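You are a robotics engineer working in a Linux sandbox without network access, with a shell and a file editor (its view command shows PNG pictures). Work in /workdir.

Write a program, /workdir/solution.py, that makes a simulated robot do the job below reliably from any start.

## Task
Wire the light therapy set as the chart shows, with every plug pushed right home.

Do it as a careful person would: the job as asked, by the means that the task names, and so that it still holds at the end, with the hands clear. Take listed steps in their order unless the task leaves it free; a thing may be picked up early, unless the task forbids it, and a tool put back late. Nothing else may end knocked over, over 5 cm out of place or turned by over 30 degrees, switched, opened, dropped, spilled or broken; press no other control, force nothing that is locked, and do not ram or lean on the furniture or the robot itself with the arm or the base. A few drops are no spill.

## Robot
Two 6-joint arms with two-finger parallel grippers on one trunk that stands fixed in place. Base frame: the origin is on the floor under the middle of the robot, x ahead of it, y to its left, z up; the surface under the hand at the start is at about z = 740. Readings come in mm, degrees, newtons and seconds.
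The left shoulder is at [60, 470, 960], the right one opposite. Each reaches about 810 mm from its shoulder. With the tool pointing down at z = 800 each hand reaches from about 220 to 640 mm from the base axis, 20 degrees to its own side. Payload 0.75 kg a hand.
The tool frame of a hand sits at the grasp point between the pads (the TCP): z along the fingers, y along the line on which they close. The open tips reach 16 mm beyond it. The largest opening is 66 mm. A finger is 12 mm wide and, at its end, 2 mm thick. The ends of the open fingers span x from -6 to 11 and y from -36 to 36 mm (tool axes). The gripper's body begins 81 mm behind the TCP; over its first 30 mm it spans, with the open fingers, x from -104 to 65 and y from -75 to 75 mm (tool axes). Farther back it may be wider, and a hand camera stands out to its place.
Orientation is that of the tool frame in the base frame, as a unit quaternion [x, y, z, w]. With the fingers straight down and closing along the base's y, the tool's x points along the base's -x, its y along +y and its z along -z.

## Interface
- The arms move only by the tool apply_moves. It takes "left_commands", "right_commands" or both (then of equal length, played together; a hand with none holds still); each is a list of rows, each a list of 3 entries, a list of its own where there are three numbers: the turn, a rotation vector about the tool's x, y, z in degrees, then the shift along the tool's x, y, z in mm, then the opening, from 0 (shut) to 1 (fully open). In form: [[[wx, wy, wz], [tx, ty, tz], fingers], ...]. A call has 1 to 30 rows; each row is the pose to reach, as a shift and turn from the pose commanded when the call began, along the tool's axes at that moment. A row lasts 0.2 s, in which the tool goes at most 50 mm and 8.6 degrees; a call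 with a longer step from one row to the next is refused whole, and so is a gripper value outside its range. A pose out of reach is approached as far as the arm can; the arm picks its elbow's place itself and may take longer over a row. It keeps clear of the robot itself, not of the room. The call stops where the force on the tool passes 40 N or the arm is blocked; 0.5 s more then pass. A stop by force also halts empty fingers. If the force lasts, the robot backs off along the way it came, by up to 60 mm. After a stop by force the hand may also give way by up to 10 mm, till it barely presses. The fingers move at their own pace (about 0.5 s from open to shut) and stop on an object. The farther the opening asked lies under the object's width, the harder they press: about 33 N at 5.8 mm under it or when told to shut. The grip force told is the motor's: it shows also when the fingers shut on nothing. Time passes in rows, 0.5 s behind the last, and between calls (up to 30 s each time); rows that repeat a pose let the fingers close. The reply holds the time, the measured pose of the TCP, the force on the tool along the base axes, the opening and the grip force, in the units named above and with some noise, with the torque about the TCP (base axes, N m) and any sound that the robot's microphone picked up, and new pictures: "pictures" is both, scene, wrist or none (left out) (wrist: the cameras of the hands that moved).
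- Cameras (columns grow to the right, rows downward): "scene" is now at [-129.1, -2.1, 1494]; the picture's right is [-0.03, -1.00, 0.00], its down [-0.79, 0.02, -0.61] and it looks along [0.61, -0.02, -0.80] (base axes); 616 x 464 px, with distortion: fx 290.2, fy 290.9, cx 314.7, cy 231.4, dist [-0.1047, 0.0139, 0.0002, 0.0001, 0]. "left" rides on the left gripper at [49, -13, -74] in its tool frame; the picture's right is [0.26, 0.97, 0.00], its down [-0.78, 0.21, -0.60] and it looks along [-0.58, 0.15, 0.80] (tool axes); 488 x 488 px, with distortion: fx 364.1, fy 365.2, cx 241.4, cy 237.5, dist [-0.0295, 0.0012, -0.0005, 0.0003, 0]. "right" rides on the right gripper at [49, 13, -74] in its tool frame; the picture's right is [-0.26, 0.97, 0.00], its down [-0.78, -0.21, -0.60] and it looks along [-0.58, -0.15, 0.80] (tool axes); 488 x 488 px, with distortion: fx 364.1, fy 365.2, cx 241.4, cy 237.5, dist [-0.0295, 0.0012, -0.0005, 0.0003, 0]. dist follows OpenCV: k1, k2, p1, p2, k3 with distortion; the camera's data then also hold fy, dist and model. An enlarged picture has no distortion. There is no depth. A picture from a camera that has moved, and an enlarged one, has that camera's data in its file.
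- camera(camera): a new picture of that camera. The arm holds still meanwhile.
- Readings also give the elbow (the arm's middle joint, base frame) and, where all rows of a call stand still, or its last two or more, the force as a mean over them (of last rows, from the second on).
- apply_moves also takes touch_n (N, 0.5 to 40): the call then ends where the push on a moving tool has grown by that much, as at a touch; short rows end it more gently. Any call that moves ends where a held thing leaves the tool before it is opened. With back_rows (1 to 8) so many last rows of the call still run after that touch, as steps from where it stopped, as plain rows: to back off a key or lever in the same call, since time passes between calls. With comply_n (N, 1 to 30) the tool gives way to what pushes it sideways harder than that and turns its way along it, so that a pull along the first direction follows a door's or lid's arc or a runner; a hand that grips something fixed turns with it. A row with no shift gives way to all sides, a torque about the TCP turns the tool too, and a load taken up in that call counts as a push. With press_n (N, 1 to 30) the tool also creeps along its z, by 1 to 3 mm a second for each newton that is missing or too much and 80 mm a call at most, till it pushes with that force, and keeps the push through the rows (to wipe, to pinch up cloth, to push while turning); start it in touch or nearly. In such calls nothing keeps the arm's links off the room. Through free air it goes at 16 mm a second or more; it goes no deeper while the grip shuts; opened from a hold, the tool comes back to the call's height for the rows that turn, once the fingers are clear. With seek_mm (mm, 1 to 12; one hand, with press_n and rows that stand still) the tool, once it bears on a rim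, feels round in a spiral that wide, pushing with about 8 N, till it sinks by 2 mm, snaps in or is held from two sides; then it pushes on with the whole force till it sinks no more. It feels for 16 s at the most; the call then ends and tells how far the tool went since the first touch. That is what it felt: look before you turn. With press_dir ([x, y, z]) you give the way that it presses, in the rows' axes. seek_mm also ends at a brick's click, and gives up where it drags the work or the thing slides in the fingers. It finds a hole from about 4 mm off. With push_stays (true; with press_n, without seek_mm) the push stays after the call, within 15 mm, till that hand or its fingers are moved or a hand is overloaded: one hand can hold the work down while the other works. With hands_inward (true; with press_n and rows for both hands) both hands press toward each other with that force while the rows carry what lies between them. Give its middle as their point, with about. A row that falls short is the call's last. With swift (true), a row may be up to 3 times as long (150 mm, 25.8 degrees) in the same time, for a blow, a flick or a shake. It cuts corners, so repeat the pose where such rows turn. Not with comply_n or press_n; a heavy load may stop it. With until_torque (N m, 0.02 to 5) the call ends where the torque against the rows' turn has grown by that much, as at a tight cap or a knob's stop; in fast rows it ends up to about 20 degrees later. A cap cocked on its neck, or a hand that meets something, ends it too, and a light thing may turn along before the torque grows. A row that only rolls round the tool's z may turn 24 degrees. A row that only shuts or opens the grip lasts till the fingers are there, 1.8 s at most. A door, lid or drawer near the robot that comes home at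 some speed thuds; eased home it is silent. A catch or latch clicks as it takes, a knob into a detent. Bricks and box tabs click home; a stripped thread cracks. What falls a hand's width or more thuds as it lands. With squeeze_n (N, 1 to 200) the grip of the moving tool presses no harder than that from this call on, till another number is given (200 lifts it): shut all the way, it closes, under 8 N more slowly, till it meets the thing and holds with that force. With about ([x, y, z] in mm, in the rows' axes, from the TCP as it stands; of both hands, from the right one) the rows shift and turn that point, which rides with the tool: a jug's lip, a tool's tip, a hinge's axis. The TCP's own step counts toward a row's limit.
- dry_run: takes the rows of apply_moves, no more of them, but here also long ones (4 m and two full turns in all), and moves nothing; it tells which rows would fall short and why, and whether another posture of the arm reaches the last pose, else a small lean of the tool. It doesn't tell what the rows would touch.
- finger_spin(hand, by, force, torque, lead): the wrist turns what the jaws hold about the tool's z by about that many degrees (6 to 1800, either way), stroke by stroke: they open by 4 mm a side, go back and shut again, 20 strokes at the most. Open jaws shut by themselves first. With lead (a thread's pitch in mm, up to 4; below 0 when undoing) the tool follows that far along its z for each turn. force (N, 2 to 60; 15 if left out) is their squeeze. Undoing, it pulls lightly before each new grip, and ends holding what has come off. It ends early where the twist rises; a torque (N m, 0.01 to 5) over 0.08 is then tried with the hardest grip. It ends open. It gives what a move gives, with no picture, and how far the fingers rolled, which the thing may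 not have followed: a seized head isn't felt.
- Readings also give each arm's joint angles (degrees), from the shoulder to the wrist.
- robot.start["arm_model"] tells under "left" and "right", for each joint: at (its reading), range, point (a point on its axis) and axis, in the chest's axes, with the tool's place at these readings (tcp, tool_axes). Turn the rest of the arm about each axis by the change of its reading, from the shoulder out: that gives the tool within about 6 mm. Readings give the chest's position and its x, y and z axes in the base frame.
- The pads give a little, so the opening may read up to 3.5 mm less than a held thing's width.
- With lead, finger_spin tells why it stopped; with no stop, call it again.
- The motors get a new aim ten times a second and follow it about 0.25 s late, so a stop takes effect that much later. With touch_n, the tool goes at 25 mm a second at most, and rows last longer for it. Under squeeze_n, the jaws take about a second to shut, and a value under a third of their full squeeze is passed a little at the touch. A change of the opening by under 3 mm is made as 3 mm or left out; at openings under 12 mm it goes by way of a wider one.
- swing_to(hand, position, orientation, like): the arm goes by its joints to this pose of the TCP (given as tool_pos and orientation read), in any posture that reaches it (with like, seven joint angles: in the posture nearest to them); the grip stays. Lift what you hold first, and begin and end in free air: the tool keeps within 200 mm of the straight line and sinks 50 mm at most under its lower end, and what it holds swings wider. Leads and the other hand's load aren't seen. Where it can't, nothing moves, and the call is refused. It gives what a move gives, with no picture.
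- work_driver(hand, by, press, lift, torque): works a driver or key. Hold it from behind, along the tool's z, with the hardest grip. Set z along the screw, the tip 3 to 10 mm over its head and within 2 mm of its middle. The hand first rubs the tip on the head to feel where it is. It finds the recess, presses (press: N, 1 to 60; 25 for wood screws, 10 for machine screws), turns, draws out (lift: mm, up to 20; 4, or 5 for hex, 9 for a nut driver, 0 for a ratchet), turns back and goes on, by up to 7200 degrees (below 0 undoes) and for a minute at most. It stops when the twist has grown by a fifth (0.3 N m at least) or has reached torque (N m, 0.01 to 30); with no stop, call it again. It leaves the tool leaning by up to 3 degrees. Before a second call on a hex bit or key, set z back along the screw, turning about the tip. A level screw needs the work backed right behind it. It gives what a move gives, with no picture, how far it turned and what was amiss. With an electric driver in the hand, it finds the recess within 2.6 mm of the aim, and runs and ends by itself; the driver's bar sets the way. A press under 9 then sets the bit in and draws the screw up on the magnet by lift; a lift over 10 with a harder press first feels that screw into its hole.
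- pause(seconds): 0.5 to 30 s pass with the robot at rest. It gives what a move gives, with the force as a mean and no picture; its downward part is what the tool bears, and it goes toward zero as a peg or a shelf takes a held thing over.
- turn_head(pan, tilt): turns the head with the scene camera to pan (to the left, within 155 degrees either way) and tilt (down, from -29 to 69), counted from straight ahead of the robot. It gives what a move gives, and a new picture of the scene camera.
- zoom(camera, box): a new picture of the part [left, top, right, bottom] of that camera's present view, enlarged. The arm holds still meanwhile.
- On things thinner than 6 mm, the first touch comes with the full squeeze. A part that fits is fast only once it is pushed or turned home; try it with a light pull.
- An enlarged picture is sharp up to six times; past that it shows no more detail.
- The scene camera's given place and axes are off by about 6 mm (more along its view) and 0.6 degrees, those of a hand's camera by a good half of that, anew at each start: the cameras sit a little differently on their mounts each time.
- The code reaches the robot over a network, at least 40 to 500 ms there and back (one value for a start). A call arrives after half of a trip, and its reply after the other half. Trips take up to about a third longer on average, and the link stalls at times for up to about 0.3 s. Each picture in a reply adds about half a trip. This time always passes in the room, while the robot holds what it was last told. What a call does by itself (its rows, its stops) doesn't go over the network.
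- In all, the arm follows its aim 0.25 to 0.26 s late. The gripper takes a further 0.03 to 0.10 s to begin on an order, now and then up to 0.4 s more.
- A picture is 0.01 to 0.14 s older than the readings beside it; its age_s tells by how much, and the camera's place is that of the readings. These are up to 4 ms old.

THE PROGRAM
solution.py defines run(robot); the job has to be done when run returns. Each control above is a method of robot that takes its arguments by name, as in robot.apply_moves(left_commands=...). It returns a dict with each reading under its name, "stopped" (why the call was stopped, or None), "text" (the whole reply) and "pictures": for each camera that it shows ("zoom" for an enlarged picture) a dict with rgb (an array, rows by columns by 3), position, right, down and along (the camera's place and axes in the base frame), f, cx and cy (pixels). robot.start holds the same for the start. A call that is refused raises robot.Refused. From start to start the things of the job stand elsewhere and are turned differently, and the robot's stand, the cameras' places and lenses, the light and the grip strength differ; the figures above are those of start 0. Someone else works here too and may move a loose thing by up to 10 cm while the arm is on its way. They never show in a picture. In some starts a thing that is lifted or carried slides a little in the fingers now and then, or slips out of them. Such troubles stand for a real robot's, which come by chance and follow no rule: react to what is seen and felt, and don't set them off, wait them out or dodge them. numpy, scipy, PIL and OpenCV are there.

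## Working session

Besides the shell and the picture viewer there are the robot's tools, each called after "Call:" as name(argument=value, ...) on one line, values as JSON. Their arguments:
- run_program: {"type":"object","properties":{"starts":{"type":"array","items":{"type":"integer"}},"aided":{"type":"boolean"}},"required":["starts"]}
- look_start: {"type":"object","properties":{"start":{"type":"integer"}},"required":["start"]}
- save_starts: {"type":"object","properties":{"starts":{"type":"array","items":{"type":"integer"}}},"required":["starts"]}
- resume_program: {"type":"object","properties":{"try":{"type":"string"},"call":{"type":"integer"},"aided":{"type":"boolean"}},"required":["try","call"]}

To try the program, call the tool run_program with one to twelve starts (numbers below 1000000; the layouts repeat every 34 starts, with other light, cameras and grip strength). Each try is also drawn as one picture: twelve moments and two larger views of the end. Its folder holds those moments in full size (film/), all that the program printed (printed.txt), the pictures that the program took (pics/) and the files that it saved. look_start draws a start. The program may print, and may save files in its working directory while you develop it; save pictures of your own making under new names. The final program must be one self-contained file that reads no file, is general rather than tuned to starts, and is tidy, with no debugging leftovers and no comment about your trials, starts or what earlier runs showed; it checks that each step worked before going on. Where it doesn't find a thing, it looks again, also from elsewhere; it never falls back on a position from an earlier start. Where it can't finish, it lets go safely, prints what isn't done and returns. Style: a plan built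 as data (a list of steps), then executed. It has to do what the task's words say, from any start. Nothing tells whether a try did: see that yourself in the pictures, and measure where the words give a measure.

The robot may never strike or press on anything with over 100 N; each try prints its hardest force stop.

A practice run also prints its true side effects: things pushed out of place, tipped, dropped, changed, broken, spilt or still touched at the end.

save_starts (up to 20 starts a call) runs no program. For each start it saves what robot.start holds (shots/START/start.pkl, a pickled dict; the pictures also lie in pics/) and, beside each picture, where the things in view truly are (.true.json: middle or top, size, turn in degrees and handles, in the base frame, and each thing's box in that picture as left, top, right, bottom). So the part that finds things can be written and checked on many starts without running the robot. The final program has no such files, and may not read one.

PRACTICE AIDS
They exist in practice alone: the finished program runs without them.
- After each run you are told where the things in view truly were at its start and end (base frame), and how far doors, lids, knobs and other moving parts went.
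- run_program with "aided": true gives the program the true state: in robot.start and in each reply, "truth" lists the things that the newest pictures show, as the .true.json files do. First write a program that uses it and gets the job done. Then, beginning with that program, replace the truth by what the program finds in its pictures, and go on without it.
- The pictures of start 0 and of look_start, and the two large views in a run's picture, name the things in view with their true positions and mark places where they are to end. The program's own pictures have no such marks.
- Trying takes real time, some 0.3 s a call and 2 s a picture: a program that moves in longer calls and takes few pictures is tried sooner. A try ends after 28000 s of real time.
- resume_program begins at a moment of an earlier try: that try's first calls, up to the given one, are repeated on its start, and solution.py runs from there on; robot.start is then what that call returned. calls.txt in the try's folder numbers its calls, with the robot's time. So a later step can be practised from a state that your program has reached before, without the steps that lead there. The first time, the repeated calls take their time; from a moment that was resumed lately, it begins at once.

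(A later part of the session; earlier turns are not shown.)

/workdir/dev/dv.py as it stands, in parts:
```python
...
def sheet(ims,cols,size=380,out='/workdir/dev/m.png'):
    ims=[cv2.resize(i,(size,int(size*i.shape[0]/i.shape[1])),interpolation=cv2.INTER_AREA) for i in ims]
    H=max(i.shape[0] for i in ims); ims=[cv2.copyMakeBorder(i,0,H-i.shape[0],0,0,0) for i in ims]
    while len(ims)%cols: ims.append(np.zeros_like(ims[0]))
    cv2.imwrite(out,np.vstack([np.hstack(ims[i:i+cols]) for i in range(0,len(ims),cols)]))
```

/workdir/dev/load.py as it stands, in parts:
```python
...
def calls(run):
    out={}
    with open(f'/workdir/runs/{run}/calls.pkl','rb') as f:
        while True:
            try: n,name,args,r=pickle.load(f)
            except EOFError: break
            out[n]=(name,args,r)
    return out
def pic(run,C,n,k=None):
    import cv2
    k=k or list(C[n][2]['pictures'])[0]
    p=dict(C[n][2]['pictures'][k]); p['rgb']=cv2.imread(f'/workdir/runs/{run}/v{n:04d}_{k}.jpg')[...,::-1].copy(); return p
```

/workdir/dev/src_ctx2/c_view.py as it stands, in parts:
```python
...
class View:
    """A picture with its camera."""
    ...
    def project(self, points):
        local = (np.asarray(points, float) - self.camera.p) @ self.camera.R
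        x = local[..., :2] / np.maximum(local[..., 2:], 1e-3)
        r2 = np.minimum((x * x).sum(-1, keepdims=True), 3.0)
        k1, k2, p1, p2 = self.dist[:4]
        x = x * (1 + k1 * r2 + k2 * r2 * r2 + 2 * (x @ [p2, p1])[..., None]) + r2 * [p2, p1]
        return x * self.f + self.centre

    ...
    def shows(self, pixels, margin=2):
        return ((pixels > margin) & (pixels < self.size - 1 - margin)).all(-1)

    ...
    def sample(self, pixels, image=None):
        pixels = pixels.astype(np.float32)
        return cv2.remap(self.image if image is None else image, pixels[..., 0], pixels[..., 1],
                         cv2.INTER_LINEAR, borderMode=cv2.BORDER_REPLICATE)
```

```bash
cd /workdir && sed -n 1,300p src/f_job.py
```

```text
# ---------------------------------------------------------------- the job

GRIP_BACK = 17.0  # from the front of a plug's body to where the fingers hold it
PICK_OPENING = 21.0
PITCHES, ROLLS = range(5, 51, 5), range(-32, 33, 8)
TWIST = 16.0  # how far a plug is rolled to either side while it is pushed
LIGHT_PUSH, FIRM_PUSH = 3.0, 12.0
CORD_REACH = 390.0
IN_HAND_VIEW = (6, 6, 4, 0.6, 0.6, 3)  # how far a device may lie from where a hand's camera expects it
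SCENE_TILES = ([30, 140, 338, 372], [278, 140, 586, 372])


def grip_frame(pitch):
    """The tool in the frame of a lying plug, with the fingertips just clear of what it lies on."""
    tilt = math.radians(pitch)
    depth = 16 + (6 * abs(math.sin(tilt)) - PLUG_RADIUS + 0.7) / math.cos(tilt)
    return (Pose(p=[-GRIP_BACK, 0, 0]) * hand_frame(pitch)).ahead(0, 0, -depth)


def rolled(pose, degrees):
    return pose * Pose(turn([degrees, 0, 0]))


def upright(plug, up=UP):
    """The same plug with its frame rolled so that z is as near `up` as can be."""
    y = unit(np.cross(up, plug.R[:, 0]))
    return Pose(np.c_[plug.R[:, 0], y, np.cross(plug.R[:, 0], y)], plug.p)


def facing(point, orientation, distance):
    """The tool pose with these axes that has the point in the middle of its camera's picture."""
    return Pose(orientation.R, point).ahead(*(np.array([0.62, 0, -0.78]) * distance - [49, 0, -74]))


def match_plug(view, colour, pose, sigma, reach, prior=None):
    """Fit a plug near a pose, trying its facets in several positions."""
    model = plug_model(colour)
    start = slide(view, model, pose, reach, solid=True)
    rough = Match(view, model, start, sigma, (14, 10, 6, 4), solid=True, prior=pose)
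    return max((Match(view, model, rolled(rough.pose, roll), sigma, (4, 3, 2, 2), solid=True, prior=rolled(pose, roll))
                for roll in (-7.5, 0, 7.5)), key=lambda match: match.share(0))


class Job:
    def __init__(self, robot):
        self.link = Link(robot)
        self.arms = [Arm(self.link, name) for name in SIDE]
        self.devices = therapy_set()
        self.views, self.false_plugs, self.handled = [], [], set()

    # -- getting about

    def clearance(self, tool, opening=PICK_OPENING):
        """The hand's distance from the nearest device, or its body's from the board."""
        points = tool(np.vstack([PALM, *fingers(opening), *[(f[:4] + f[4:]) / 2 for f in fingers(opening)]]))
        return min([device.clearance(points).min() for device in self.devices.values() if device.pose]
                   + [points[:len(PALM), 2].min() - BOARD_TOP])

    def effort(self, arm, tools, opening=PICK_OPENING):
        """How awkward the worst of these poses is, for the arm's reach and for the room round the hand."""
        strain = max(arm.strain(tool) for tool in tools)
        if strain == math.inf:
            return strain
        room = min(self.clearance(tool, opening) for tool in tools)
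        return math.inf if room < 3 else strain + (max(10 - room, 0) / 4) ** 2

    def travel(self, arm, goal, step=35.0):
        """Go to a pose along the lowest arch that clears the devices."""
        line = arm.line(goal, step)
        ends = min(self.clearance(arm.pose(), arm.opening), self.clearance(goal, arm.opening))
        for height in (0, 30, 60, 100, 150):
            rises = np.minimum(2.5 * np.sin(np.linspace(0, np.pi, len(line) + 1)[1:]), 1) * height
            poses = [pose.moved(UP * rise) for pose, rise in zip(line, rises)]
            if min(self.clearance(pose, arm.opening) for pose in poses) >= min(20, ends - 1):
                break
        arm.follow(poses)

    def park(self, arm):
        rest = Pose(p=[250, 380 * arm.side, 1050]) * hand_frame(0)
        if norm(arm.pose().p - rest.p) > 40:
            if arm.pose().p[2] < TABLE + 90:
                arm.go(arm.pose().moved([0, 0, 50]), learn=False)
            arm.opening = FULL_OPENING
            self.travel(arm, rest, 42)
        if not arm.aim_known:
            arm.swing(rest)

    # -- looking

    def survey(self):
        """With both arms out of the way, look the table over and bring the devices' places up to date."""
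        for arm in self.arms:
            self.park(arm)
        self.views = [View(self.link.call("zoom", camera="scene", box=box)["pictures"]["zoom"]) for box in SCENE_TILES]
        placed = []
        for device in self.devices.values():
            match = None
            if device.pose:
                guess = Pose.level([*device.pose.p[:2], TABLE], device.pose.yaw)
                match = max((Match(view, device.model, settle_on_table(view, slide(view, device.model, guess, 12)),
                                   ON_TABLE, (6, 4, 2, 2)) for view in self.views), key=lambda m: m.agree.sum())
            if not match or match.share() < 0.45:
                match = find_device(self.views, device, placed)
            trace("survey", device.name, match and (match.pose.p, round(match.pose.yaw, 1), round(match.share(), 2)))
            if not match or match.share() < 0.35:
                raise Setback(f"the {device.name} is not to be seen")
            device.pose = match.pose
            placed.append(device)

    def loose_plugs(self, colour):
        """The plugs of one colour that the last survey shows lying about, surest first."""
        found = []
        for view in self.views:
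            taken = [view.on_level(view.project(device.socket(colour).ahead(-14).p), BOARD_TOP + PLUG_RADIUS)
                     for device in self.devices.values() if colour in device.entered] + self.false_plugs
            for score, pose in spot_plugs(view, colour, (470, 0), (250, 620)):
                middle = pose.ahead(-14).p
                under = min(device.clearance([pose.ahead(-14).moved([0, 0, -10]).p])[0] for device in self.devices.values())
                if under > 4 and all(norm((middle - p)[:2]) > 18 for p in taken):
                    match = Match(view, plug_model(colour), pose, (3, 3, 0.1, 0.1, 0.1, 8), (3, 2, 2), solid=True)
                    found.append((score + 0.3 * match.share(0), match.pose))
        plugs = []
        for score, pose in sorted(found, key=lambda pair: -pair[0]):
            trace("  candidate", colour, score, pose.p, pose.yaw)
            if score > max(0.75, max(s for s, _ in found) - 0.15) and all(norm(pose.p - p.p) > 16 for p in plugs):
                plugs.append(pose)
        return plugs[:2]

    def calibrate(self, arm):
        """Find the offsets of the arm's joints and of its camera, from views of devices that stand still."""
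        outer = self.devices["power pack" if arm.side > 0 else "timer"]
        stands = [(self.devices["controller"], [(0, 10, 0, 300), (-50, 20, 0, 270), (-25, 38, 0, 230), (0, 28, -22, 210),
                                                (0, 28, 22, 210), (-15, 15, 0, 190), (15, 25, 15, 220)]),
                  (outer, [(0, 0, 0, 250), (-30, 12, 0, 190), (20, 5, 20, 190)])]
        sights, grips = [], []
        for index, (device, stances) in enumerate(stands):
            guess = device.pose
            target = guess([0, 30 * arm.side if len(device.sockets) > 1 else 0, 45])
            for yaw, pitch, roll, distance in stances:
                tools = [facing(target, Pose.level(target, guess.yaw + (yaw - more) * arm.side)
                                * hand_frame(pitch + more / 3, roll * arm.side), distance) for more in (0, 15, 30, -15)]
                tools = [tool for tool in tools if arm.strain(tool) < 4 and self.clearance(tool, FULL_OPENING) > 25]
                if not tools:
                    continue
                self.travel(arm, tools[0])
                view = arm.look()
                hand = Match(view, [(finger, LIGHTER) for finger in fingers(FULL_OPENING)], view.tool,
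                             (3, 3, 3, 0.4, 0.4, 0.4), (16, 10, 5, 3, 2))
                arm.hide_fingers(view)
                start = slide(view, device.model, guess, 70 if len(sights) < 2 else 40)
                match = Match(view, device.model, start, (15, 15, 15, 5, 5, 5), (14, 10, 6, 4, 3, 2, 2))
                trace("cal", device.name, (yaw, pitch, roll), round(match.share(), 2), (guess.inverse() * match.pose).vector(),
                      (view.tool.inverse() * hand.pose).vector(), round(hand.share(), 2))
                if match.share() > 0.45:
                    sights.append((index, view.joints, view.camera.inverse() * match.pose, match.firmness))
                    grips.append(view.camera.inverse() * hand.pose)
                    guess = self.adjust(arm, [device.pose for device, _ in stands], sights, grips)[index]
        if len(sights) < 4:
            raise Setback(f"the {arm.name} hand's camera could not be calibrated")

    @staticmethod
    def adjust(arm, places, sights, grips):
        """Fit the arm's offsets, and the devices' places as this arm sees them, to all sights so far."""
        floor = np.diag(np.square([0.5, 0.5, 0.5, 0.2, 0.2, 0.2]))
        weights = [np.linalg.cholesky(np.linalg.inv(np.linalg.inv(firm + 1e-3 * np.eye(6)) + floor)).T for *_, firm in sights]
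        hand = np.median([(arm.lens * grip).p for grip in grips], axis=0)

        def moved(x):
            return [place * Pose.level([dx, dy, 0], turned) for place, (dx, dy, turned) in zip(places, x[12:].reshape(-1, 3))]

        def misses(x):
            mount, poses = Pose.small(x[6:12]), moved(x)
            seen = [weight @ (poses[index].inverse() * forward(arm.side, q + x[:6]) * mount * arm.lens * sight).vector()
                    for (index, q, sight, _), weight in zip(sights, weights)]
            return np.r_[np.ravel(seen), mount(hand) / 0.8, x / ([3] * 9 + [0.4] * 3 + [8, 8, 2] * len(places))]

        fit = least_squares(misses, np.r_[arm.offsets, arm.mount, np.zeros(3 * len(places))], loss="soft_l1", f_scale=2)
        arm.offsets, arm.mount = fit.x[:6], fit.x[6:12]
        trace("   ", fit.x, round(fit.cost, 1))
        return moved(fit.x)

    def inspect(self, arm, device, colour):
        """Look at a socket from close by with the empty hand and note just where its device stands.
        If a plug sticks in the socket, give how far it still stands out."""
        socket = device.socket(colour)
        pitches = (-15, -5, 5, 15, 25) if colour in device.entered else (15, 25, 5, 35)
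        tools = [facing(socket.p, Pose.level(socket.p, socket.yaw - yaw * arm.side) * hand_frame(pitch), 190)
                 for pitch in pitches for yaw in (0, 15, -15, 30)]
        arm.opening = FULL_OPENING
        self.travel(arm, min(tools, key=lambda tool: max(self.effort(arm, [tool], FULL_OPENING), 1)))
        view = arm.hide_fingers(arm.look())
        match = Match(view, device.model, slide(view, device.model, device.pose, 40), IN_HAND_VIEW)
        trace("inspect", device.name, round(match.share(), 2), (device.pose.inverse() * match.pose).vector(), match.pose.p)
        if match.share() < 0.35:
            save(view, [match])  # dev
            raise Setback(f"the {device.name} is not where it was")
        device.pose = match.pose
        if colour not in device.entered:
            return None
        socket = device.socket(colour)
        fit = max((Match(view, plug_model(colour), socket.ahead(-gap), (3, 1, 1, 0.1, 3, 2), (6, 4, 3, 2, 2), solid=True)
                   for gap in np.arange(0, PIN_LENGTH[colour], 3.0)), key=lambda m: m.agree.sum())
        trace("  gap", round(fit.share(), 2), (socket.inverse() * fit.pose).vector())
        save(view, [match, fit])  # dev
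        return -socket.inverse()(fit.pose.p)[0] if fit.share() > 0.35 else None

    # -- planning

    def pick_effort(self, arm, plug, pitch):
        tool = plug * grip_frame(pitch)
        return self.effort(arm, [tool, tool.ahead(0, 0, -60), tool.moved([0, 0, 50])])

    def insert_effort(self, arm, socket, colour, grip, roll):
        home = rolled(socket, roll)
        tools = [home.ahead(-PIN_LENGTH[colour] - 45) * grip, (home * grip).ahead(0, 0, -45)]
        tools += [rolled(home.ahead(3), twist) * grip for twist in (-0.7 * TWIST, 0.7 * TWIST)]
        return self.effort(arm, tools) + (roll / 25) ** 2

    def ways_in(self, socket, colour):
        """For each arm and pitch of the hand that can do it: the effort of plugging in, and the best roll."""
        ways = []
        for arm in self.arms:
            for pitch in PITCHES:
                effort, roll = min((self.insert_effort(arm, socket, colour, grip_frame(pitch), roll), roll) for roll in ROLLS)
                if effort < math.inf:
                    ways.append((effort + ((pitch - 22) / 15) ** 2, arm, pitch, roll))
        return ways

    def best_way(self, plug, ways):
        return min(((effort + self.pick_effort(arm, plug, pitch), arm, pitch, roll) for effort, arm, pitch, roll in ways),
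                   key=lambda way: way[0], default=(math.inf,))

    def free_spots(self, colour):
        """Places and headings at which a plug can be laid on flat, bare ground, with their clutter."""
        grid = np.dstack([*np.meshgrid(np.arange(230, 560, 2.0), np.arange(-400, 400, 2.0), indexing="ij"),
                          np.full((165, 400), BOARD_TOP)])
        image = np.zeros(grid.shape, np.float32)
        for view in self.views:
            pixels = view.project(grid)
            image[view.shows(pixels)] = view.sample(pixels)[view.shows(pixels)]
        clutter = np.max([tint(image, shade) * (0.5 if shade == colour else 1) for shade in PIN_LENGTH], axis=0)
        wood = (image[..., 0] > 1.15 * image[..., 2]).astype(float)
        patch = np.array([(x, y, 0) for x in range(-44, int(PIN_LENGTH[colour]) + 8, 2) for y in range(-20, 21, 2)])
        for x in range(300, 500, 15):
            for y in range(-240, 241, 20):
                for yaw in range(-90, 91, 30):
                    points = Pose.level([x, y, BOARD_TOP], yaw)(patch)
                    i, j = np.clip(np.round((points[:, :2] - grid[0, 0, :2]) / 2).astype(int), 0, [164, 399]).T
                    on_board = wood[i, j].mean()
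                    cost = 60 * clutter[i, j].mean() + 15 * min(on_board, 1 - on_board)
                    if cost < 4 and min(device.clearance(points[::7]).min() for device in self.devices.values()) > 15:
                        yield cost, Pose.level([x, y, (BOARD_TOP if on_board > 0.5 else TABLE) + PLUG_RADIUS], yaw)

    def plan_ferry(self, colour, plugs, ways):
        """Which arm carries which plug to where, so that it can then be taken with a grip that plugs it in."""
        takes = [(self.pick_effort(arm, plug, pitch) + ((pitch - 20) / 30) ** 2, arm, plug, pitch)
                 for arm in self.arms for plug in plugs for pitch in range(-30, 51, 10)]
        takes = sorted((take for take in takes if take[0] < math.inf), key=lambda take: take[0])[:8]
        ways, best = sorted(ways, key=lambda way: way[0])[:3], (math.inf,)
        anchors = [device.socket(colour).p for device in self.devices.values() if colour in device.entered]
        for cost, spot in sorted(self.free_spots(colour), key=lambda pair: pair[0]):
            if cost > best[0] or any(norm(spot.p - anchor) > CORD_REACH for anchor in anchors):
                continue
            cost += max(self.best_way(spot * Pose.level([0, 0, 0], yaw), ways)[0] for yaw in (-20, 20))
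            for effort, arm, plug, pitch in takes:
                total = cost + effort + norm(spot.p - plug.p) / 100 + abs(wrap(spot.yaw - plug.yaw)) / 60
                if total < best[0]:
                    best = min(best, (total + self.pick_effort(arm, spot, pitch), arm, plug, pitch, spot), key=lambda b: b[0])
        if best[0] == math.inf:
            raise Setback(f"no hand can bring a {colour} plug within reach")
        return best[1:]

    # -- handling plugs

    def pick(self, arm, colour, plug, pitch):
        """Take up a lying plug; gives its pose in the tool's frame."""
        arm.opening = 50
        self.travel(arm, (plug * grip_frame(pitch)).ahead(0, 0, -65))
        view = arm.hide_fingers(arm.look())
        spots = [pose for _, pose in spot_plugs(view, colour, plug.p, (55, 55), 1.0)[:3]] + [plug]
        matches = [match_plug(view, colour, pose, (8, 8, 6, 8, 3, 12), 15) for pose in spots]
        match = max(matches, key=lambda m: m.share(0) - norm(m.pose.p - plug.p) / 200)
        trace("hover", [round(float(m.share(0)), 2) for m in matches], match.pose.p, (plug.inverse() * upright(match.pose)).vector())
        if match.share(0) < 0.5:
            save(view, [match])  # dev
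            self.false_plugs.append(plug.ahead(-14).p)
            raise Setback(f"no {colour} plug lies there")
        plug = upright(match.pose)
        if self.pick_effort(arm, plug, pitch) == math.inf:
            raise Setback(f"the {colour} plug now lies out of this grip's reach")
        held = self.grasp(arm, colour, plug, pitch)
        self.handled.add(colour)
        arm.go(arm.pose().moved([0, 0, 40]), 10)
        return held

    def grasp(self, arm, colour, plug, pitch):
        """From just above a plug: look at it closely, come down round it and shut the fingers."""
        grip = grip_frame(pitch)
        arm.opening = PICK_OPENING + 5
```

```bash
cd /workdir && sed -n 300,505p src/f_job.py; cat dev/trace.py dev/build.sh dev/load.py dev/dv.py dev/mont.py dev/rebuild.py
```

```text
        arm.opening = PICK_OPENING + 5
        arm.go((plug * grip).ahead(0, 0, -22), 15)
        view = arm.hide_fingers(arm.look(plug([[8, 0, 0], [-44, 0, 0]]), 170))
        match = match_plug(view, colour, plug, (4, 4, 3, 8, 2, 5), 40)
        trace("close", round(match.share(0), 2), match.pose.p, (plug.inverse() * upright(match.pose, plug.R[:, 2])).vector())
        save(view, [match])  # dev
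        if match.share(0) < 0.4:
            raise Setback(f"the {colour} plug has moved")
        plug = upright(match.pose, plug.R[:, 2])
        tool = plug * grip
        arm.opening = PICK_OPENING
        for back in (14, 9):
            arm.go(tool.ahead(0, 0, -back), 8)
        for _ in range(3):
            arm.go(tool, 4, learn=False)
            trace("down", arm.pose().p - tool.p, arm.value("wrist_force"))
            if abs(arm.pose().p[2] - tool.p[2]) < 1.2:
                break
        arm.grip(0)
        held = Pose(grip.inverse().R, arm.pose().inverse()(plug.p) * [1, 0, 1])
        trace("shut", arm.value("width"), held.p - grip.inverse().p)
        if not 11 < arm.value("width") < 16:
            arm.grip(PICK_OPENING)
            raise Setback(f"the fingers did not shut on the {colour} plug alone")
        return held

    def release(self, arm):
        arm.follow([arm.pose()], learn=False)
        arm.grip(PICK_OPENING + 5)
        arm.go(arm.pose().ahead(0, 0, -45), 12, learn=False)

    def lay_down(self, arm, held, spot):
        tool = spot * held.inverse()
        self.travel(arm, tool.moved([0, 0, 40]), 20)
        arm.go(tool.moved([0, 0, 6]), 10)
        arm.go(tool.moved([0, 0, 0.5]), learn=False)
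        self.release(arm)

    def sight(self, arm, device, colour, held, reach):
        """One picture of the held plug and of its socket: gives the plug's pose in the tool's frame."""
        if arm.value("width") < 9:
            raise Setback(f"the {colour} plug slipped out of the fingers")
        plug, socket, (body, sleeve) = arm.pose() * held, device.socket(colour), plug_model(colour)
        view = arm.look(np.vstack([plug(sleeve[0]), socket(ring(0, DISC_RADIUS + reach / 5))]))
        arm.hide_fingers(view, both=False)
        sigma = (3, 1, 2, 8, 4, 0.5)
        fit = match_plug(view, colour, view.tool * held, sigma, 30)
        fit = Match(view, [(body[0], EITHER), sleeve], fit.pose, sigma, (4, 3, 2, 2), solid=True)
        plug = upright(fit.pose, np.cross(fit.pose.R[:, 0], view.tool.R[:, 1]))
        trace("sight plug", round(fit.share(0), 2), round(fit.share(1), 2), ((view.tool * held).inverse() * plug).vector())
        if fit.share(0) < 0.3:
            save(view, [fit])  # dev
            raise Setback(f"the {colour} plug has shifted in the fingers")
        arm.hide_fingers(view)
        pin = lathe([(x, HOLE_RADIUS[colour] - 0.4) for x in (0, PIN_LENGTH[colour])], 12)
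        for points in (body[0], sleeve[0], pin):
            view.hide(plug(points))
        marks = socket_model(colour)
        match = Match(view, marks, slide(view, marks, socket, reach), (2, 3, 3, 0.01, 0.01, 0.01), (8, 5, 3, 2, 2), prior=socket)
        trace("sight socket", [round(float(match.share(k)), 2) for k in range(3)], (socket.inverse() * match.pose).p)
        save(view, [fit, match])  # dev
        if match.share() < 0.3:
            raise Setback(f"the {device.name}'s socket is not where it was")
        device.pose = device.pose.moved(match.pose.p - socket.p)
        return view.tool.inverse() * plug

    def start_pin(self, arm, device, colour, held, roll):
        """Carry the held plug to its socket and get the pin started in it."""
        work = Plugging(self, arm, device, colour, held, roll)
        self.travel(arm, work.tool(-55).moved([0, 0, 35]), 20)
        for aside in ((0, 0), (0, 0), (0, -1.3), (0, 1.3), (1.3, 0), (-1.3, 0)):
            arm.go(work.tool(-42).moved([0, 0, 7]), 10)
            work.held = self.sight(arm, device, colour, work.held, 45)
            arm.go(work.tool(-26), 8)
            arm.go(work.tool(-19))
            work.held = self.sight(arm, device, colour, work.held, 20)
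            device.pose = device.pose.ahead(0, *aside)
            for depth in (-13, -8, -4):
                arm.go(work.tool(depth))
                work.show(f"at {depth}")  # dev
            arm.go(work.tool(2), learn=False)
            work.show("poke")  # dev
            for push in (LIGHT_PUSH - 1, LIGHT_PUSH, LIGHT_PUSH + 1):
                work.twist(push)
                if work.tip()[0] > 4:
                    device.entered.add(colour)
                    return work
            work.twist(-LIGHT_PUSH - 1)
        raise Setback(f"the {colour} pin did not find the {device.name}'s socket")

    def ferry(self, colour, plugs, ways):
        """Lay a plug where the arm that is to plug it in can take it."""
        arm, plug, pitch, spot = self.plan_ferry(colour, plugs, ways)
        trace("ferry", arm.name, plug.p, plug.yaw, pitch, spot.p, spot.yaw)
        self.lay_down(arm, self.pick(arm, colour, plug, pitch), spot)

    def connect(self, name, colour):
        """One round of work on a socket; gives whether its plug is home."""
        device = self.devices[name]
        self.survey()
        ways = self.ways_in(device.socket(colour), colour)
        if not ways:
            raise Setback(f"no hand reaches the {name}'s {colour} socket")
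        least, arm, pitch, roll = min(ways, key=lambda way: way[0])
        if colour in device.entered:
            gap = self.inspect(arm, device, colour)
            if gap is None:
                device.entered.discard(colour)
                raise Setback(f"the {colour} plug has come out of the {name}")
            plug = rolled(device.socket(colour), roll).ahead(-gap)
            arm.opening = 40
            self.travel(arm, (plug * grip_frame(pitch)).ahead(0, 0, -55))
            work = Plugging(self, arm, device, colour, self.grasp(arm, colour, plug, pitch), roll)
        else:
            plugs = self.loose_plugs(colour)
            if not plugs:
                self.false_plugs.clear()
                raise Setback(f"no loose {colour} plug is to be seen")
            if colour not in self.handled:
                # As one end is lifted the cord springs open; it must not roll the other towards the table's edge.
                plugs = [min(plugs, key=lambda plug: plug.p[0])]
            (effort, *way), plug = min(((self.best_way(plug, ways), plug) for plug in plugs), key=lambda pair: pair[0][0])
            trace("way", effort, [w.name if isinstance(w, Arm) else w for w in way], plug.p, plug.yaw, "least", least)
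            if effort > least + 6:
                self.ferry(colour, plugs, ways)
                return False
            arm, pitch, roll = way
            self.inspect(arm, device, colour)
            work = self.start_pin(arm, device, colour, self.pick(arm, colour, plug, pitch), roll)
        snapped = work.push_home()
        self.release(arm)
        gap = self.inspect(arm, device, colour)
        trace("RESULT", name, colour, snapped, gap, tr(self.link, name, device.socket(colour).p, colour))
        if snapped and (gap is None or gap < 3) or gap is not None and gap < 0.5:
            device.home.add(colour)
        return colour in device.home


class Plugging:
    """A held plug at its socket. The devices are light and slide before a straight push gets a plug
    home; rolling the plug to and fro takes up the pin's friction, so that a light push will do."""

    def __init__(self, job, arm, device, colour, held, roll):
        self.job, self.arm, self.device, self.colour, self.held, self.roll = job, arm, device, colour, held, roll
        self.pin, self.snaps = PIN_LENGTH[colour], job.link.snaps

    def tool(self, depth, twist=0.0):
        """The tool's pose with the pin's tip so deep in the socket."""
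        return rolled(self.device.socket(self.colour), self.roll + twist).ahead(depth - self.pin) * self.held.inverse()

    def tip(self):
        return (self.device.socket(self.colour).inverse() * self.arm.pose() * self.held)([self.pin, 0, 0])

    def show(self, tag):  # dev
        P = self.device.socket(self.colour).inverse() * self.arm.pose() * self.held  # dev
        trace(f"#{_N[0]}", tag, "tip", self.tip(), "tilt", np.degrees(P.R[1:, 0]), "F", (self.device.pose.R.T @ self.arm.value("wrist_force")).round(0), tr(self.job.link, self.device.name, self.device.socket(self.colour).p, self.colour))  # dev

    def twist(self, push):
        """Roll the plug to one side, to the other and back under a steady push; gives how far it went."""
        depth, socket = self.tip()[0], self.device.socket(self.colour)
        limits = [side * next((twist for twist in np.arange(TWIST, 6, -2) if self.job.effort(
            self.arm, [self.tool(min(depth, self.pin), side * twist)], 15) < math.inf), 6) for side in (1, -1)]
        twists = np.interp(np.arange(1, 17), [0, 4, 12, 16], [0, *limits, 0])
        self.arm.follow([self.tool(depth + np.sign(push), twist) for twist in twists], push=(socket.R[:, 0] * push, socket.p))
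        self.show(f"F={push} {limits[0]:.0f} {limits[1]:.0f}")  # dev
        return self.tip()[0] - depth

    def push_home(self):
        """Twist on, with no more push than keeps the plug going, till it snaps in; gives whether it did."""
        push, start = LIGHT_PUSH + 1, self.device.pose
        for _ in range(45):
            if self.job.link.snaps > self.snaps or push > FIRM_PUSH or self.tip()[0] > self.pin + 12:
                break
            _, aside, above = start.inverse()(self.device.pose([0, *self.tip()[1:] / 2]))
            self.device.pose = start.ahead(0, aside, np.clip(above, -2, 2))
            went = self.twist(push)
            push = max(push + (1.0 if went < 0.5 else 0.5 if went < 1.5 else 0 if went < 4 else -0.5), LIGHT_PUSH)
        self.device.pose = self.device.pose.ahead(max(self.tip()[0] - self.pin, 0))
        return self.job.link.snaps > self.snaps


PLAN = [("controller", "black"), ("power pack", "black"), ("controller", "blue"), ("blue panel", "blue"),
        ("controller", "yellow"), ("timer", "yellow"), ("controller", "red"), ("red panel", "red")]


def run(robot):
    job = Job(robot)
    job.link.call("turn_head", pan=0, tilt=50)
    job.survey()
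    for arm in job.arms:
        job.calibrate(arm)
        job.park(arm)
    for step in PLAN:
        for _ in range(6):
            trace("STEP", step, _N[0])
            dump(job)  # dev
            try:
                if job.connect(*step):
                    break
            except Setback as setback:
                trace("SETBACK", setback)
                for arm in job.arms:
                    if arm.opening == 0:
                        job.release(arm)
    job.survey()
    print([step for step in PLAN if step[1] not in job.devices[step[0]].home])

import pickle, time
np.set_printoptions(suppress=True, linewidth=220, precision=2)
_LOG = open("trace.txt", "w"); _N = [0]
def trace(*a):
    print(*[np.round(x, 2) if isinstance(x, (float, np.floating)) else x for x in a], file=_LOG, flush=True)
def record(name, arguments, reply):
    _N[0] += 1
    r = dict(reply); r["pictures"] = {k: {a: b for a, b in p.items() if a != "rgb"} for k, p in reply.get("pictures", {}).items()}
    for k, p in reply.get("pictures", {}).items():
        cv2.imwrite(f"v{_N[0]:04d}_{k}.jpg", p["rgb"][..., ::-1], [cv2.IMWRITE_JPEG_QUALITY, 97])
    with open("calls.pkl", "ab") as f: pickle.dump((_N[0], name, arguments, r), f)
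    skip = ("clock", "left_", "right_", "chest", "head", "left joints", "right joints", "taken")
    extra = [l for l in reply["text"].split("\n") if not l.startswith(skip) and "times; it has" not in l and l]
    if extra or reply["stopped"]: trace(f"  #{_N[0]} {name}", reply["stopped"], extra)
def save(v, ms):
    im = np.ascontiguousarray(v.image[..., ::-1].astype(np.uint8))
    for m in ms:
        for p, a, o in zip(m.pixels, m.agree, m.open):
            if o: cv2.circle(im, tuple(np.round(p * 16).astype(int)), 14, (0, 255, 0) if a > .5 else (255, 0, 255), -1, cv2.LINE_AA, 4)
    cv2.imwrite(f"s{_N[0]:04d}.jpg", im); trace(f"  [s{_N[0]:04d}]")
def tr(link, name, p, colour):
    return [(t['name'][:10], [int(c) for c in t['centre']]) for t in link.last.get('truth', []) if 'centre' in t and ((t['name'] == colour + ' plug' and norm(t['centre'] - p) < 60) or all(w in t['name'] for w in name.split()))]
def dump(job):
    st = dict(arms=[{k: getattr(a, k) for k in ("offsets", "mount", "bias", "friction", "aim", "aim_known", "opening")} for a in job.arms],
              devices={n: (d.pose and (d.pose.R, d.pose.p), d.entered, d.home) for n, d in job.devices.items()}, handled=job.handled, snaps=job.link.snaps)
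    with open("states.pkl", "ab") as f: pickle.dump((_N[0], st), f)
cd /workdir && cat src/*.py dev/trace.py "$@" > solution.py && python3 -m pyflakes solution.py 2>/dev/null; python3 -c "import ast;ast.parse(open('/workdir/solution.py').read())"
import pickle,sys,os
def lib(*extra):
    ns={'trace':lambda *a:None,'record':lambda *a:None,'__name__':'lib'}
    import glob
    src=''.join(open(f).read() for f in sorted(glob.glob('/workdir/src/*.py')))
    exec(compile(src,'lib','exec'),ns)
    for e in extra: exec(open(e).read(),ns)
    ns['np'].set_printoptions(suppress=True,linewidth=220,precision=2)
    return ns
def calls(run):
    out={}
    with open(f'/workdir/runs/{run}/calls.pkl','rb') as f:
        while True:
            try: n,name,args,r=pickle.load(f)
            except EOFError: break
            out[n]=(name,args,r)
    return out
def pic(run,C,n,k=None):
    import cv2
    k=k or list(C[n][2]['pictures'])[0]
    p=dict(C[n][2]['pictures'][k]); p['rgb']=cv2.imread(f'/workdir/runs/{run}/v{n:04d}_{k}.jpg')[...,::-1].copy(); return p
import sys,re; sys.path.insert(0,'/workdir/dev')
from load import *
globals().update(lib())
import pickle
class FakeLink:
    def __init__(s,start): s.last=pickle.load(open(f'/workdir/shots/{start}/start.pkl','rb'))
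def arms12():
    link=FakeLink(12); A={}
    for l in open('/workdir/dev/cal12.txt'):
        n=l.split()[0]; o,m=[eval(x) for x in re.findall(r'\[.*?\]',l)]
        A[n]=Arm(link,n); A[n].offsets=np.array(o); A[n].mount=np.array(m)
    return A
def getview(run,C,n,arm):
    k=n
    while 'left_tool_pos' not in C[k][2]: k-=1
    arm.link.last=C[k][2]
    return arm.view(pic(run,C,n))
def draw(v,m,scale=1,pts=None):
    im=cv2.resize(v.image[...,::-1].astype(np.uint8),None,fx=scale,fy=scale,interpolation=cv2.INTER_CUBIC)
    for mm in (m if isinstance(m,list) else [m]):
        for p,a in zip(mm.pixels,mm.agree):
            if abs(p).max()<5000: cv2.circle(im,tuple(np.round(((p+.5)*scale-.5)*16).astype(int)),14,(0,255,0) if a>.5 else (255,0,255),-1,cv2.LINE_AA,4)
    for p in (pts if pts is not None else []): cv2.drawMarker(im,tuple(np.round(p*scale).astype(int)),(255,255,0),cv2.MARKER_CROSS,12)
    return im
def sheet(ims,cols,size=380,out='/workdir/dev/m.png'):
    ims=[cv2.resize(i,(size,int(size*i.shape[0]/i.shape[1])),interpolation=cv2.INTER_AREA) for i in ims]
    H=max(i.shape[0] for i in ims); ims=[cv2.copyMakeBorder(i,0,H-i.shape[0],0,0,0) for i in ims]
    while len(ims)%cols: ims.append(np.zeros_like(ims[0]))
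    cv2.imwrite(out,np.vstack([np.hstack(ims[i:i+cols]) for i in range(0,len(ims),cols)]))
import sys,cv2,numpy as np
# usage: mont.py out cols size files...
out=sys.argv[1]; cols=int(sys.argv[2]); size=int(sys.argv[3]); fs=sys.argv[4:]
ims=[]
for f in fs:
    im=cv2.imread(f); s=size/im.shape[1]
    im=cv2.resize(im,None,fx=s,fy=s,interpolation=cv2.INTER_AREA if s<1 else cv2.INTER_CUBIC)
    cv2.putText(im,f.split('/')[-1][:-4],(3,12),0,0.42,(255,0,255),1)
    ims.append(im)
H=max(i.shape[0] for i in ims)
ims=[cv2.copyMakeBorder(i,0,H-i.shape[0],0,size-i.shape[1],0) for i in ims]
while len(ims)%cols: ims.append(np.zeros_like(ims[0]))
cv2.imwrite(out,np.vstack([np.hstack(ims[i:i+cols]) for i in range(0,len(ims),cols)]))
"""python3 dev/rebuild.py run call exp.py : builds solution.py for a resumed experiment (old aim chain of run 013)."""
exec(open('/workdir/dev/dv.py').read())
import subprocess
run,N,exp=sys.argv[1],int(sys.argv[2]),sys.argv[3]; C=calls(run)
st=pickle.load(open('/workdir/shots/12/start.pkl','rb'))
rd=lambda r,n:Pose(Rotation.from_quat(r[n+'_orientation']).as_matrix(),r[n+'_tool_pos'])
cmd={n:Pose(np.diag([-1.,1,-1]),rd(st,n).p+[0,0,9.8]) for n in SIDE}; op={n:66. for n in SIDE}
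for n in range(1,N+1):
    for k in SIDE:
        if k+'_commands' in C[n][1]:
            w,t,o=C[n][1][k+'_commands'][-1]; cmd[k]=cmd[k]*Pose(turn(w),t); op[k]=o*66
S={k:dict(aim=inverse(SIDE[k],cmd[k]).tolist(),opening=op[k]) for k in SIDE}
S['left'].update(offsets=[-1.69,-0.13,0.21,4.3,-0.16,-1.14],mount=[1.44,-2.41,-0.51,0.03,0.07,0.02])
S['right'].update(offsets=[2.57,0.6,-0.09,-6.03,-0.77,1.78],mount=[0.26,-1.15,-2.78,0.52,-0.11,0.03])
open('/workdir/dev/_state.py','w').write(f'''
STATE={S!r}
def restore(robot):
    start=robot.start
    pics={{k:robot.camera(camera=k)["pictures"][k] for k in SIDE}}
    start["pictures"]=pics
    job=Job(robot)
    for arm in job.arms:
        for k,v in STATE[arm.name].items(): setattr(arm,k,np.array(v) if isinstance(v,list) else v)
    return job
''')
subprocess.run(['sh','/workdir/dev/build.sh','dev/_state.py',exp])
```

```bash
cd /workdir && grep "STEP\|RESULT\|SETBACK\|ferry\|^way\|candidate" runs/016_start26/trace.txt | cut -c1-170 | sed 's/light cont/C/; s/ plug//g' | head -60; ls runs/016_start26 | grep -v "^v0\|^s0" ; ls runs/016_start26/film
```

```text
STEP ('controller', 'black') 47
  candidate black 1.26 [425.29  93.56 756.5 ] -90.84
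  candidate black 1.23 [383.25  94.49 756.5 ] -90.91
  candidate black 0.88 [390.21 135.44 756.5 ] 70.79
  candidate black 0.86 [ 519.15 -303.17  756.5 ] 88.9
  candidate black 0.84 [432.42 135.16 756.5 ] 70.62
  candidate black 0.83 [503.95 -62.21 756.5 ] -89.71
  candidate black 0.83 [503.47 -75.74 756.5 ] -89.81
  candidate black 0.81 [ 516.23 -351.39  756.5 ] -100.1
  candidate black 0.81 [527.21 278.67 756.5 ] 110.45
  candidate black 0.79 [458.85 539.84 756.5 ] -150.72
  candidate black 0.79 [ 501.41 -223.78  756.5 ] -99.71
  candidate black 0.77 [ 461.16 -577.86  756.5 ] 179.36
  candidate black 0.77 [499.19 100.5  756.5 ] 90.34
  candidate black 0.76 [ 529.81 -274.68  756.5 ] 80.12
  candidate black 0.74 [ 518.96 -130.56  756.5 ] 79.6
  candidate black 0.71 [561.14 187.95 756.5 ] -69.8
way 0.81 ['left', 25, 0] [383.25  94.49 756.5 ] -90.91 least 0.81
RESULT controller black True -1.62 [('black', [498, 118, 770]), ('black', [473, 107, 749]), ('C', [577, 43, 782])]
STEP ('power pack', 'black') 79
  candidate black 0.87 [480.97  86.53 756.5 ] -8.65
  candidate black 0.86 [264.07 183.53 756.5 ] 100.23
  candidate black 0.85 [503.66 -76.16 756.5 ] -90.27
  candidate black 0.84 [498.91  96.13 756.5 ] 90.71
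  candidate black 0.84 [410.86   2.68 756.5 ] 97.56
  candidate black 0.82 [498.13  89.01 756.5 ] 0.83
  candidate black 0.82 [503.63 -62.2  756.5 ] -89.63
  candidate black 0.81 [527.37 278.78 756.5 ] 110.48
  candidate black 0.81 [278.44 138.35 756.5 ] -61.76
  candidate black 0.8 [461.6  539.81 756.5 ] -150.37
  candidate black 0.79 [ 516.25 -351.36  756.5 ] -100.17
  candidate black 0.77 [438.49  91.63 756.5 ] -179.35
  candidate black 0.77 [370.84  -0.57 756.5 ] 100.71
  candidate black 0.76 [561.29 187.78 756.5 ] -69.92
  candidate black 0.76 [ 518.77 -130.61  756.5 ] 79.56
  candidate black 0.74 [ 530.13 -274.82  756.5 ] 80.01
way 4.21 ['left', 15, -24] [264.07 183.53 756.5 ] 100.23 least 2.0
SETBACK no black lies there
STEP ('power pack', 'black') 86
  candidate black 0.96 [445.69  96.69 756.5 ] 162.03
  candidate black 0.83 [503.48 -75.13 756.5 ] -89.96
  candidate black 0.83 [410.87   2.31 756.5 ] 97.41
  candidate black 0.82 [ 516.25 -351.98  756.5 ] -99.86
  candidate black 0.82 [463.73 544.08 756.5 ] -151.11
  candidate black 0.82 [527.31 278.68 756.5 ] 110.25
  candidate black 0.82 [278.61 138.48 756.5 ] -62.28
  candidate black 0.78 [ 462.43 -579.02  756.5 ] 179.87
  candidate black 0.78 [ 501.38 -223.78  756.5 ] -100.07
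  candidate black 0.77 [499.06  95.97 756.5 ] 90.71
  candidate black 0.76 [370.83  -0.27 756.5 ] 100.73
  candidate black 0.76 [503.64 -56.68 756.5 ] -89.31
  candidate black 0.76 [ 518.98 -130.67  756.5 ] 79.61
  candidate black 0.73 [561.21 187.89 756.5 ] -69.9
  candidate black 0.72 [ 529.9 -274.8  756.5] 79.79
way inf ['left', 10, -16] [445.69  96.69 756.5 ] 162.03 least 2.0
SETBACK no hand can bring a black within reach
STEP ('power pack', 'black') 90
  candidate black 0.87 [480.96  86.61 756.5 ] -8.71
  candidate black 0.86 [503.16 -73.57 756.5 ] -89.7
  candidate black 0.85 [411.21   3.16 756.5 ] 97.38
calls.pkl
calls.txt
film
film.png
pics
printed.txt
solution.py
states.pkl
trace.txt
00_0s.png
01_44s.png
02_74s.png
03_112s.png
04_168s.png
05_234s.png
06_297s.png
07_418s.png
08_585s.png
09_761s.png
10_844s.png
11_938s.png
```

```bash
cd /workdir && ls runs/016_start26/v00[4-9]* | tr '\n' ' '; cat runs/016_start26/printed.txt | head; python3 dev/mont.py dev/m.png 2 760 runs/016_start26/v0048_zoom.jpg runs/016_start26/v0080_zoom.jpg runs/016_start26/v0087_zoom.jpg runs/016_start26/v0091_zoom.jpg
```

```text
runs/016_start26/v0040_right.jpg runs/016_start26/v0042_right.jpg runs/016_start26/v0044_right.jpg runs/016_start26/v0046_right.jpg runs/016_start26/v0048_zoom.jpg runs/016_start26/v0049_zoom.jpg runs/016_start26/v0051_left.jpg runs/016_start26/v0053_left.jpg runs/016_start26/v0055_zoom.jpg runs/016_start26/v0063_zoom.jpg runs/016_start26/v0066_zoom.jpg runs/016_start26/v0079_left.jpg runs/016_start26/v0081_zoom.jpg runs/016_start26/v0082_zoom.jpg runs/016_start26/v0084_left.jpg runs/016_start26/v0086_left.jpg runs/016_start26/v0089_zoom.jpg runs/016_start26/v0090_zoom.jpg runs/016_start26/v0091_zoom.jpg runs/016_start26/v0092_zoom.jpg runs/016_start26/v0093_zoom.jpg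 runs/016_start26/v0094_zoom.jpg runs/016_start26/v0095_zoom.jpg runs/016_start26/v0096_zoom.jpg runs/016_start26/v0097_zoom.jpg runs/016_start26/v0098_zoom.jpg [('power pack', 'black')][ WARN:0@0.024] global loadsave.cpp:275 findDecoder imread_('runs/016_start26/v0080_zoom.jpg'): can't open/read file: check file path/integrity
Traceback (most recent call last):
  File "/workdir/dev/mont.py", line 6, in <module>
    im=cv2.imread(f); s=size/im.shape[1]
                             ^^^^^^^^
AttributeError: 'NoneType' object has no attribute 'shape'
```

```bash
cd /workdir && python3 dev/mont.py dev/m.png 2 760 runs/016_start26/v0048_zoom.jpg runs/016_start26/v0081_zoom.jpg runs/016_start26/v0079_left.jpg runs/016_start26/v0089_zoom.jpg
```

```text
(no output)
```

View /workdir/dev/m.png

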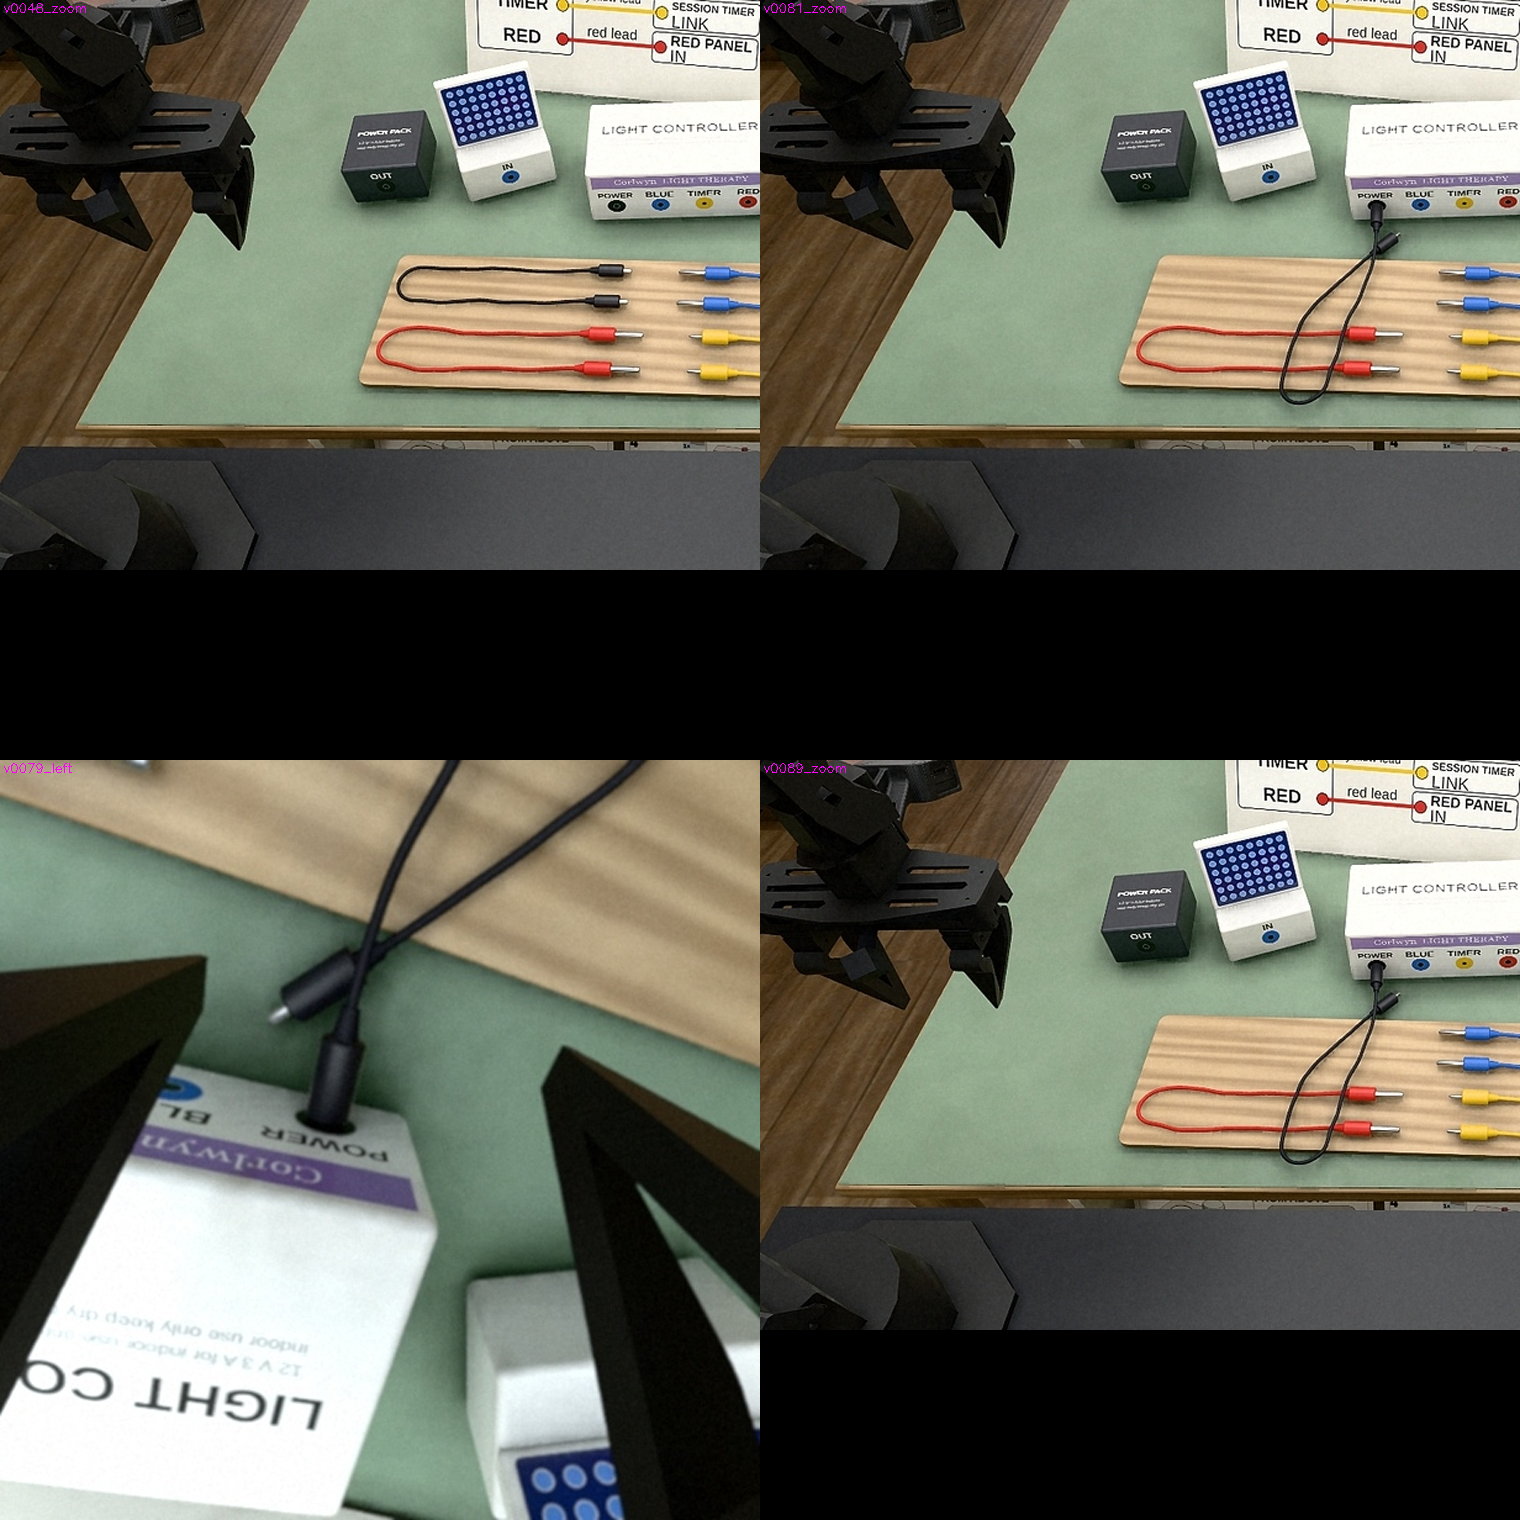

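```bash
cd /workdir
cat > dev/steps.py <<'EOF'
"""python3 dev/steps.py run [cols] : rectified top views of each survey"""
exec(open('/workdir/dev/dv.py').read())
run=sys.argv[1]; cols=int(sys.argv[2]) if len(sys.argv)>2 else 3; only=[int(a) for a in sys.argv[3:]]
C=calls(run); ns=[n for n in C if C[n][0]=='zoom' and C[n][1]['camera']=='scene']
groups=[]
for n in ns:
    if groups and n==groups[-1][-1]+1 and C[n][1]['box']!=C[groups[-1][0]][1]['box']: groups[-1].append(n)
    else: groups.append([n])
k=1.7
xs,ys=np.arange(620,215,-k),np.arange(460,-460,-k)
grid=np.dstack([*np.meshgrid(xs,ys,indexing='ij'),np.full((len(xs),len(ys)),752.)])
ims=[];last=None
for g in groups[1:]:
    if only and not any(g[0]>=a and g[0]<=b for a,b in zip(only[::2],only[1::2])): continue
    im=np.zeros(grid.shape,np.float32)
    for n in g[:2]:
        v=View(pic(run,C,n)); px=v.project(grid); s=v.shows(px); im[s]=v.sample(px)[s]
    if last is not None and (abs(cv2.GaussianBlur(im-last,(0,0),1.5)).max(2)>40).mean()<0.002: continue
    last=im
    im=np.ascontiguousarray(im[...,::-1].astype(np.uint8)); cv2.putText(im,str(g[0]),(3,14),0,0.5,(255,0,255),1); ims.append(im)
sheet(ims,cols,len(ys))
EOF
python3 dev/steps.py 016_start12 && cp dev/m.png dev/m1.png && python3 dev/steps.py 016_start26 && cp dev/m.png dev/m2.png && python3 dev/steps.py 016_start1
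```

```text
(no output)
```

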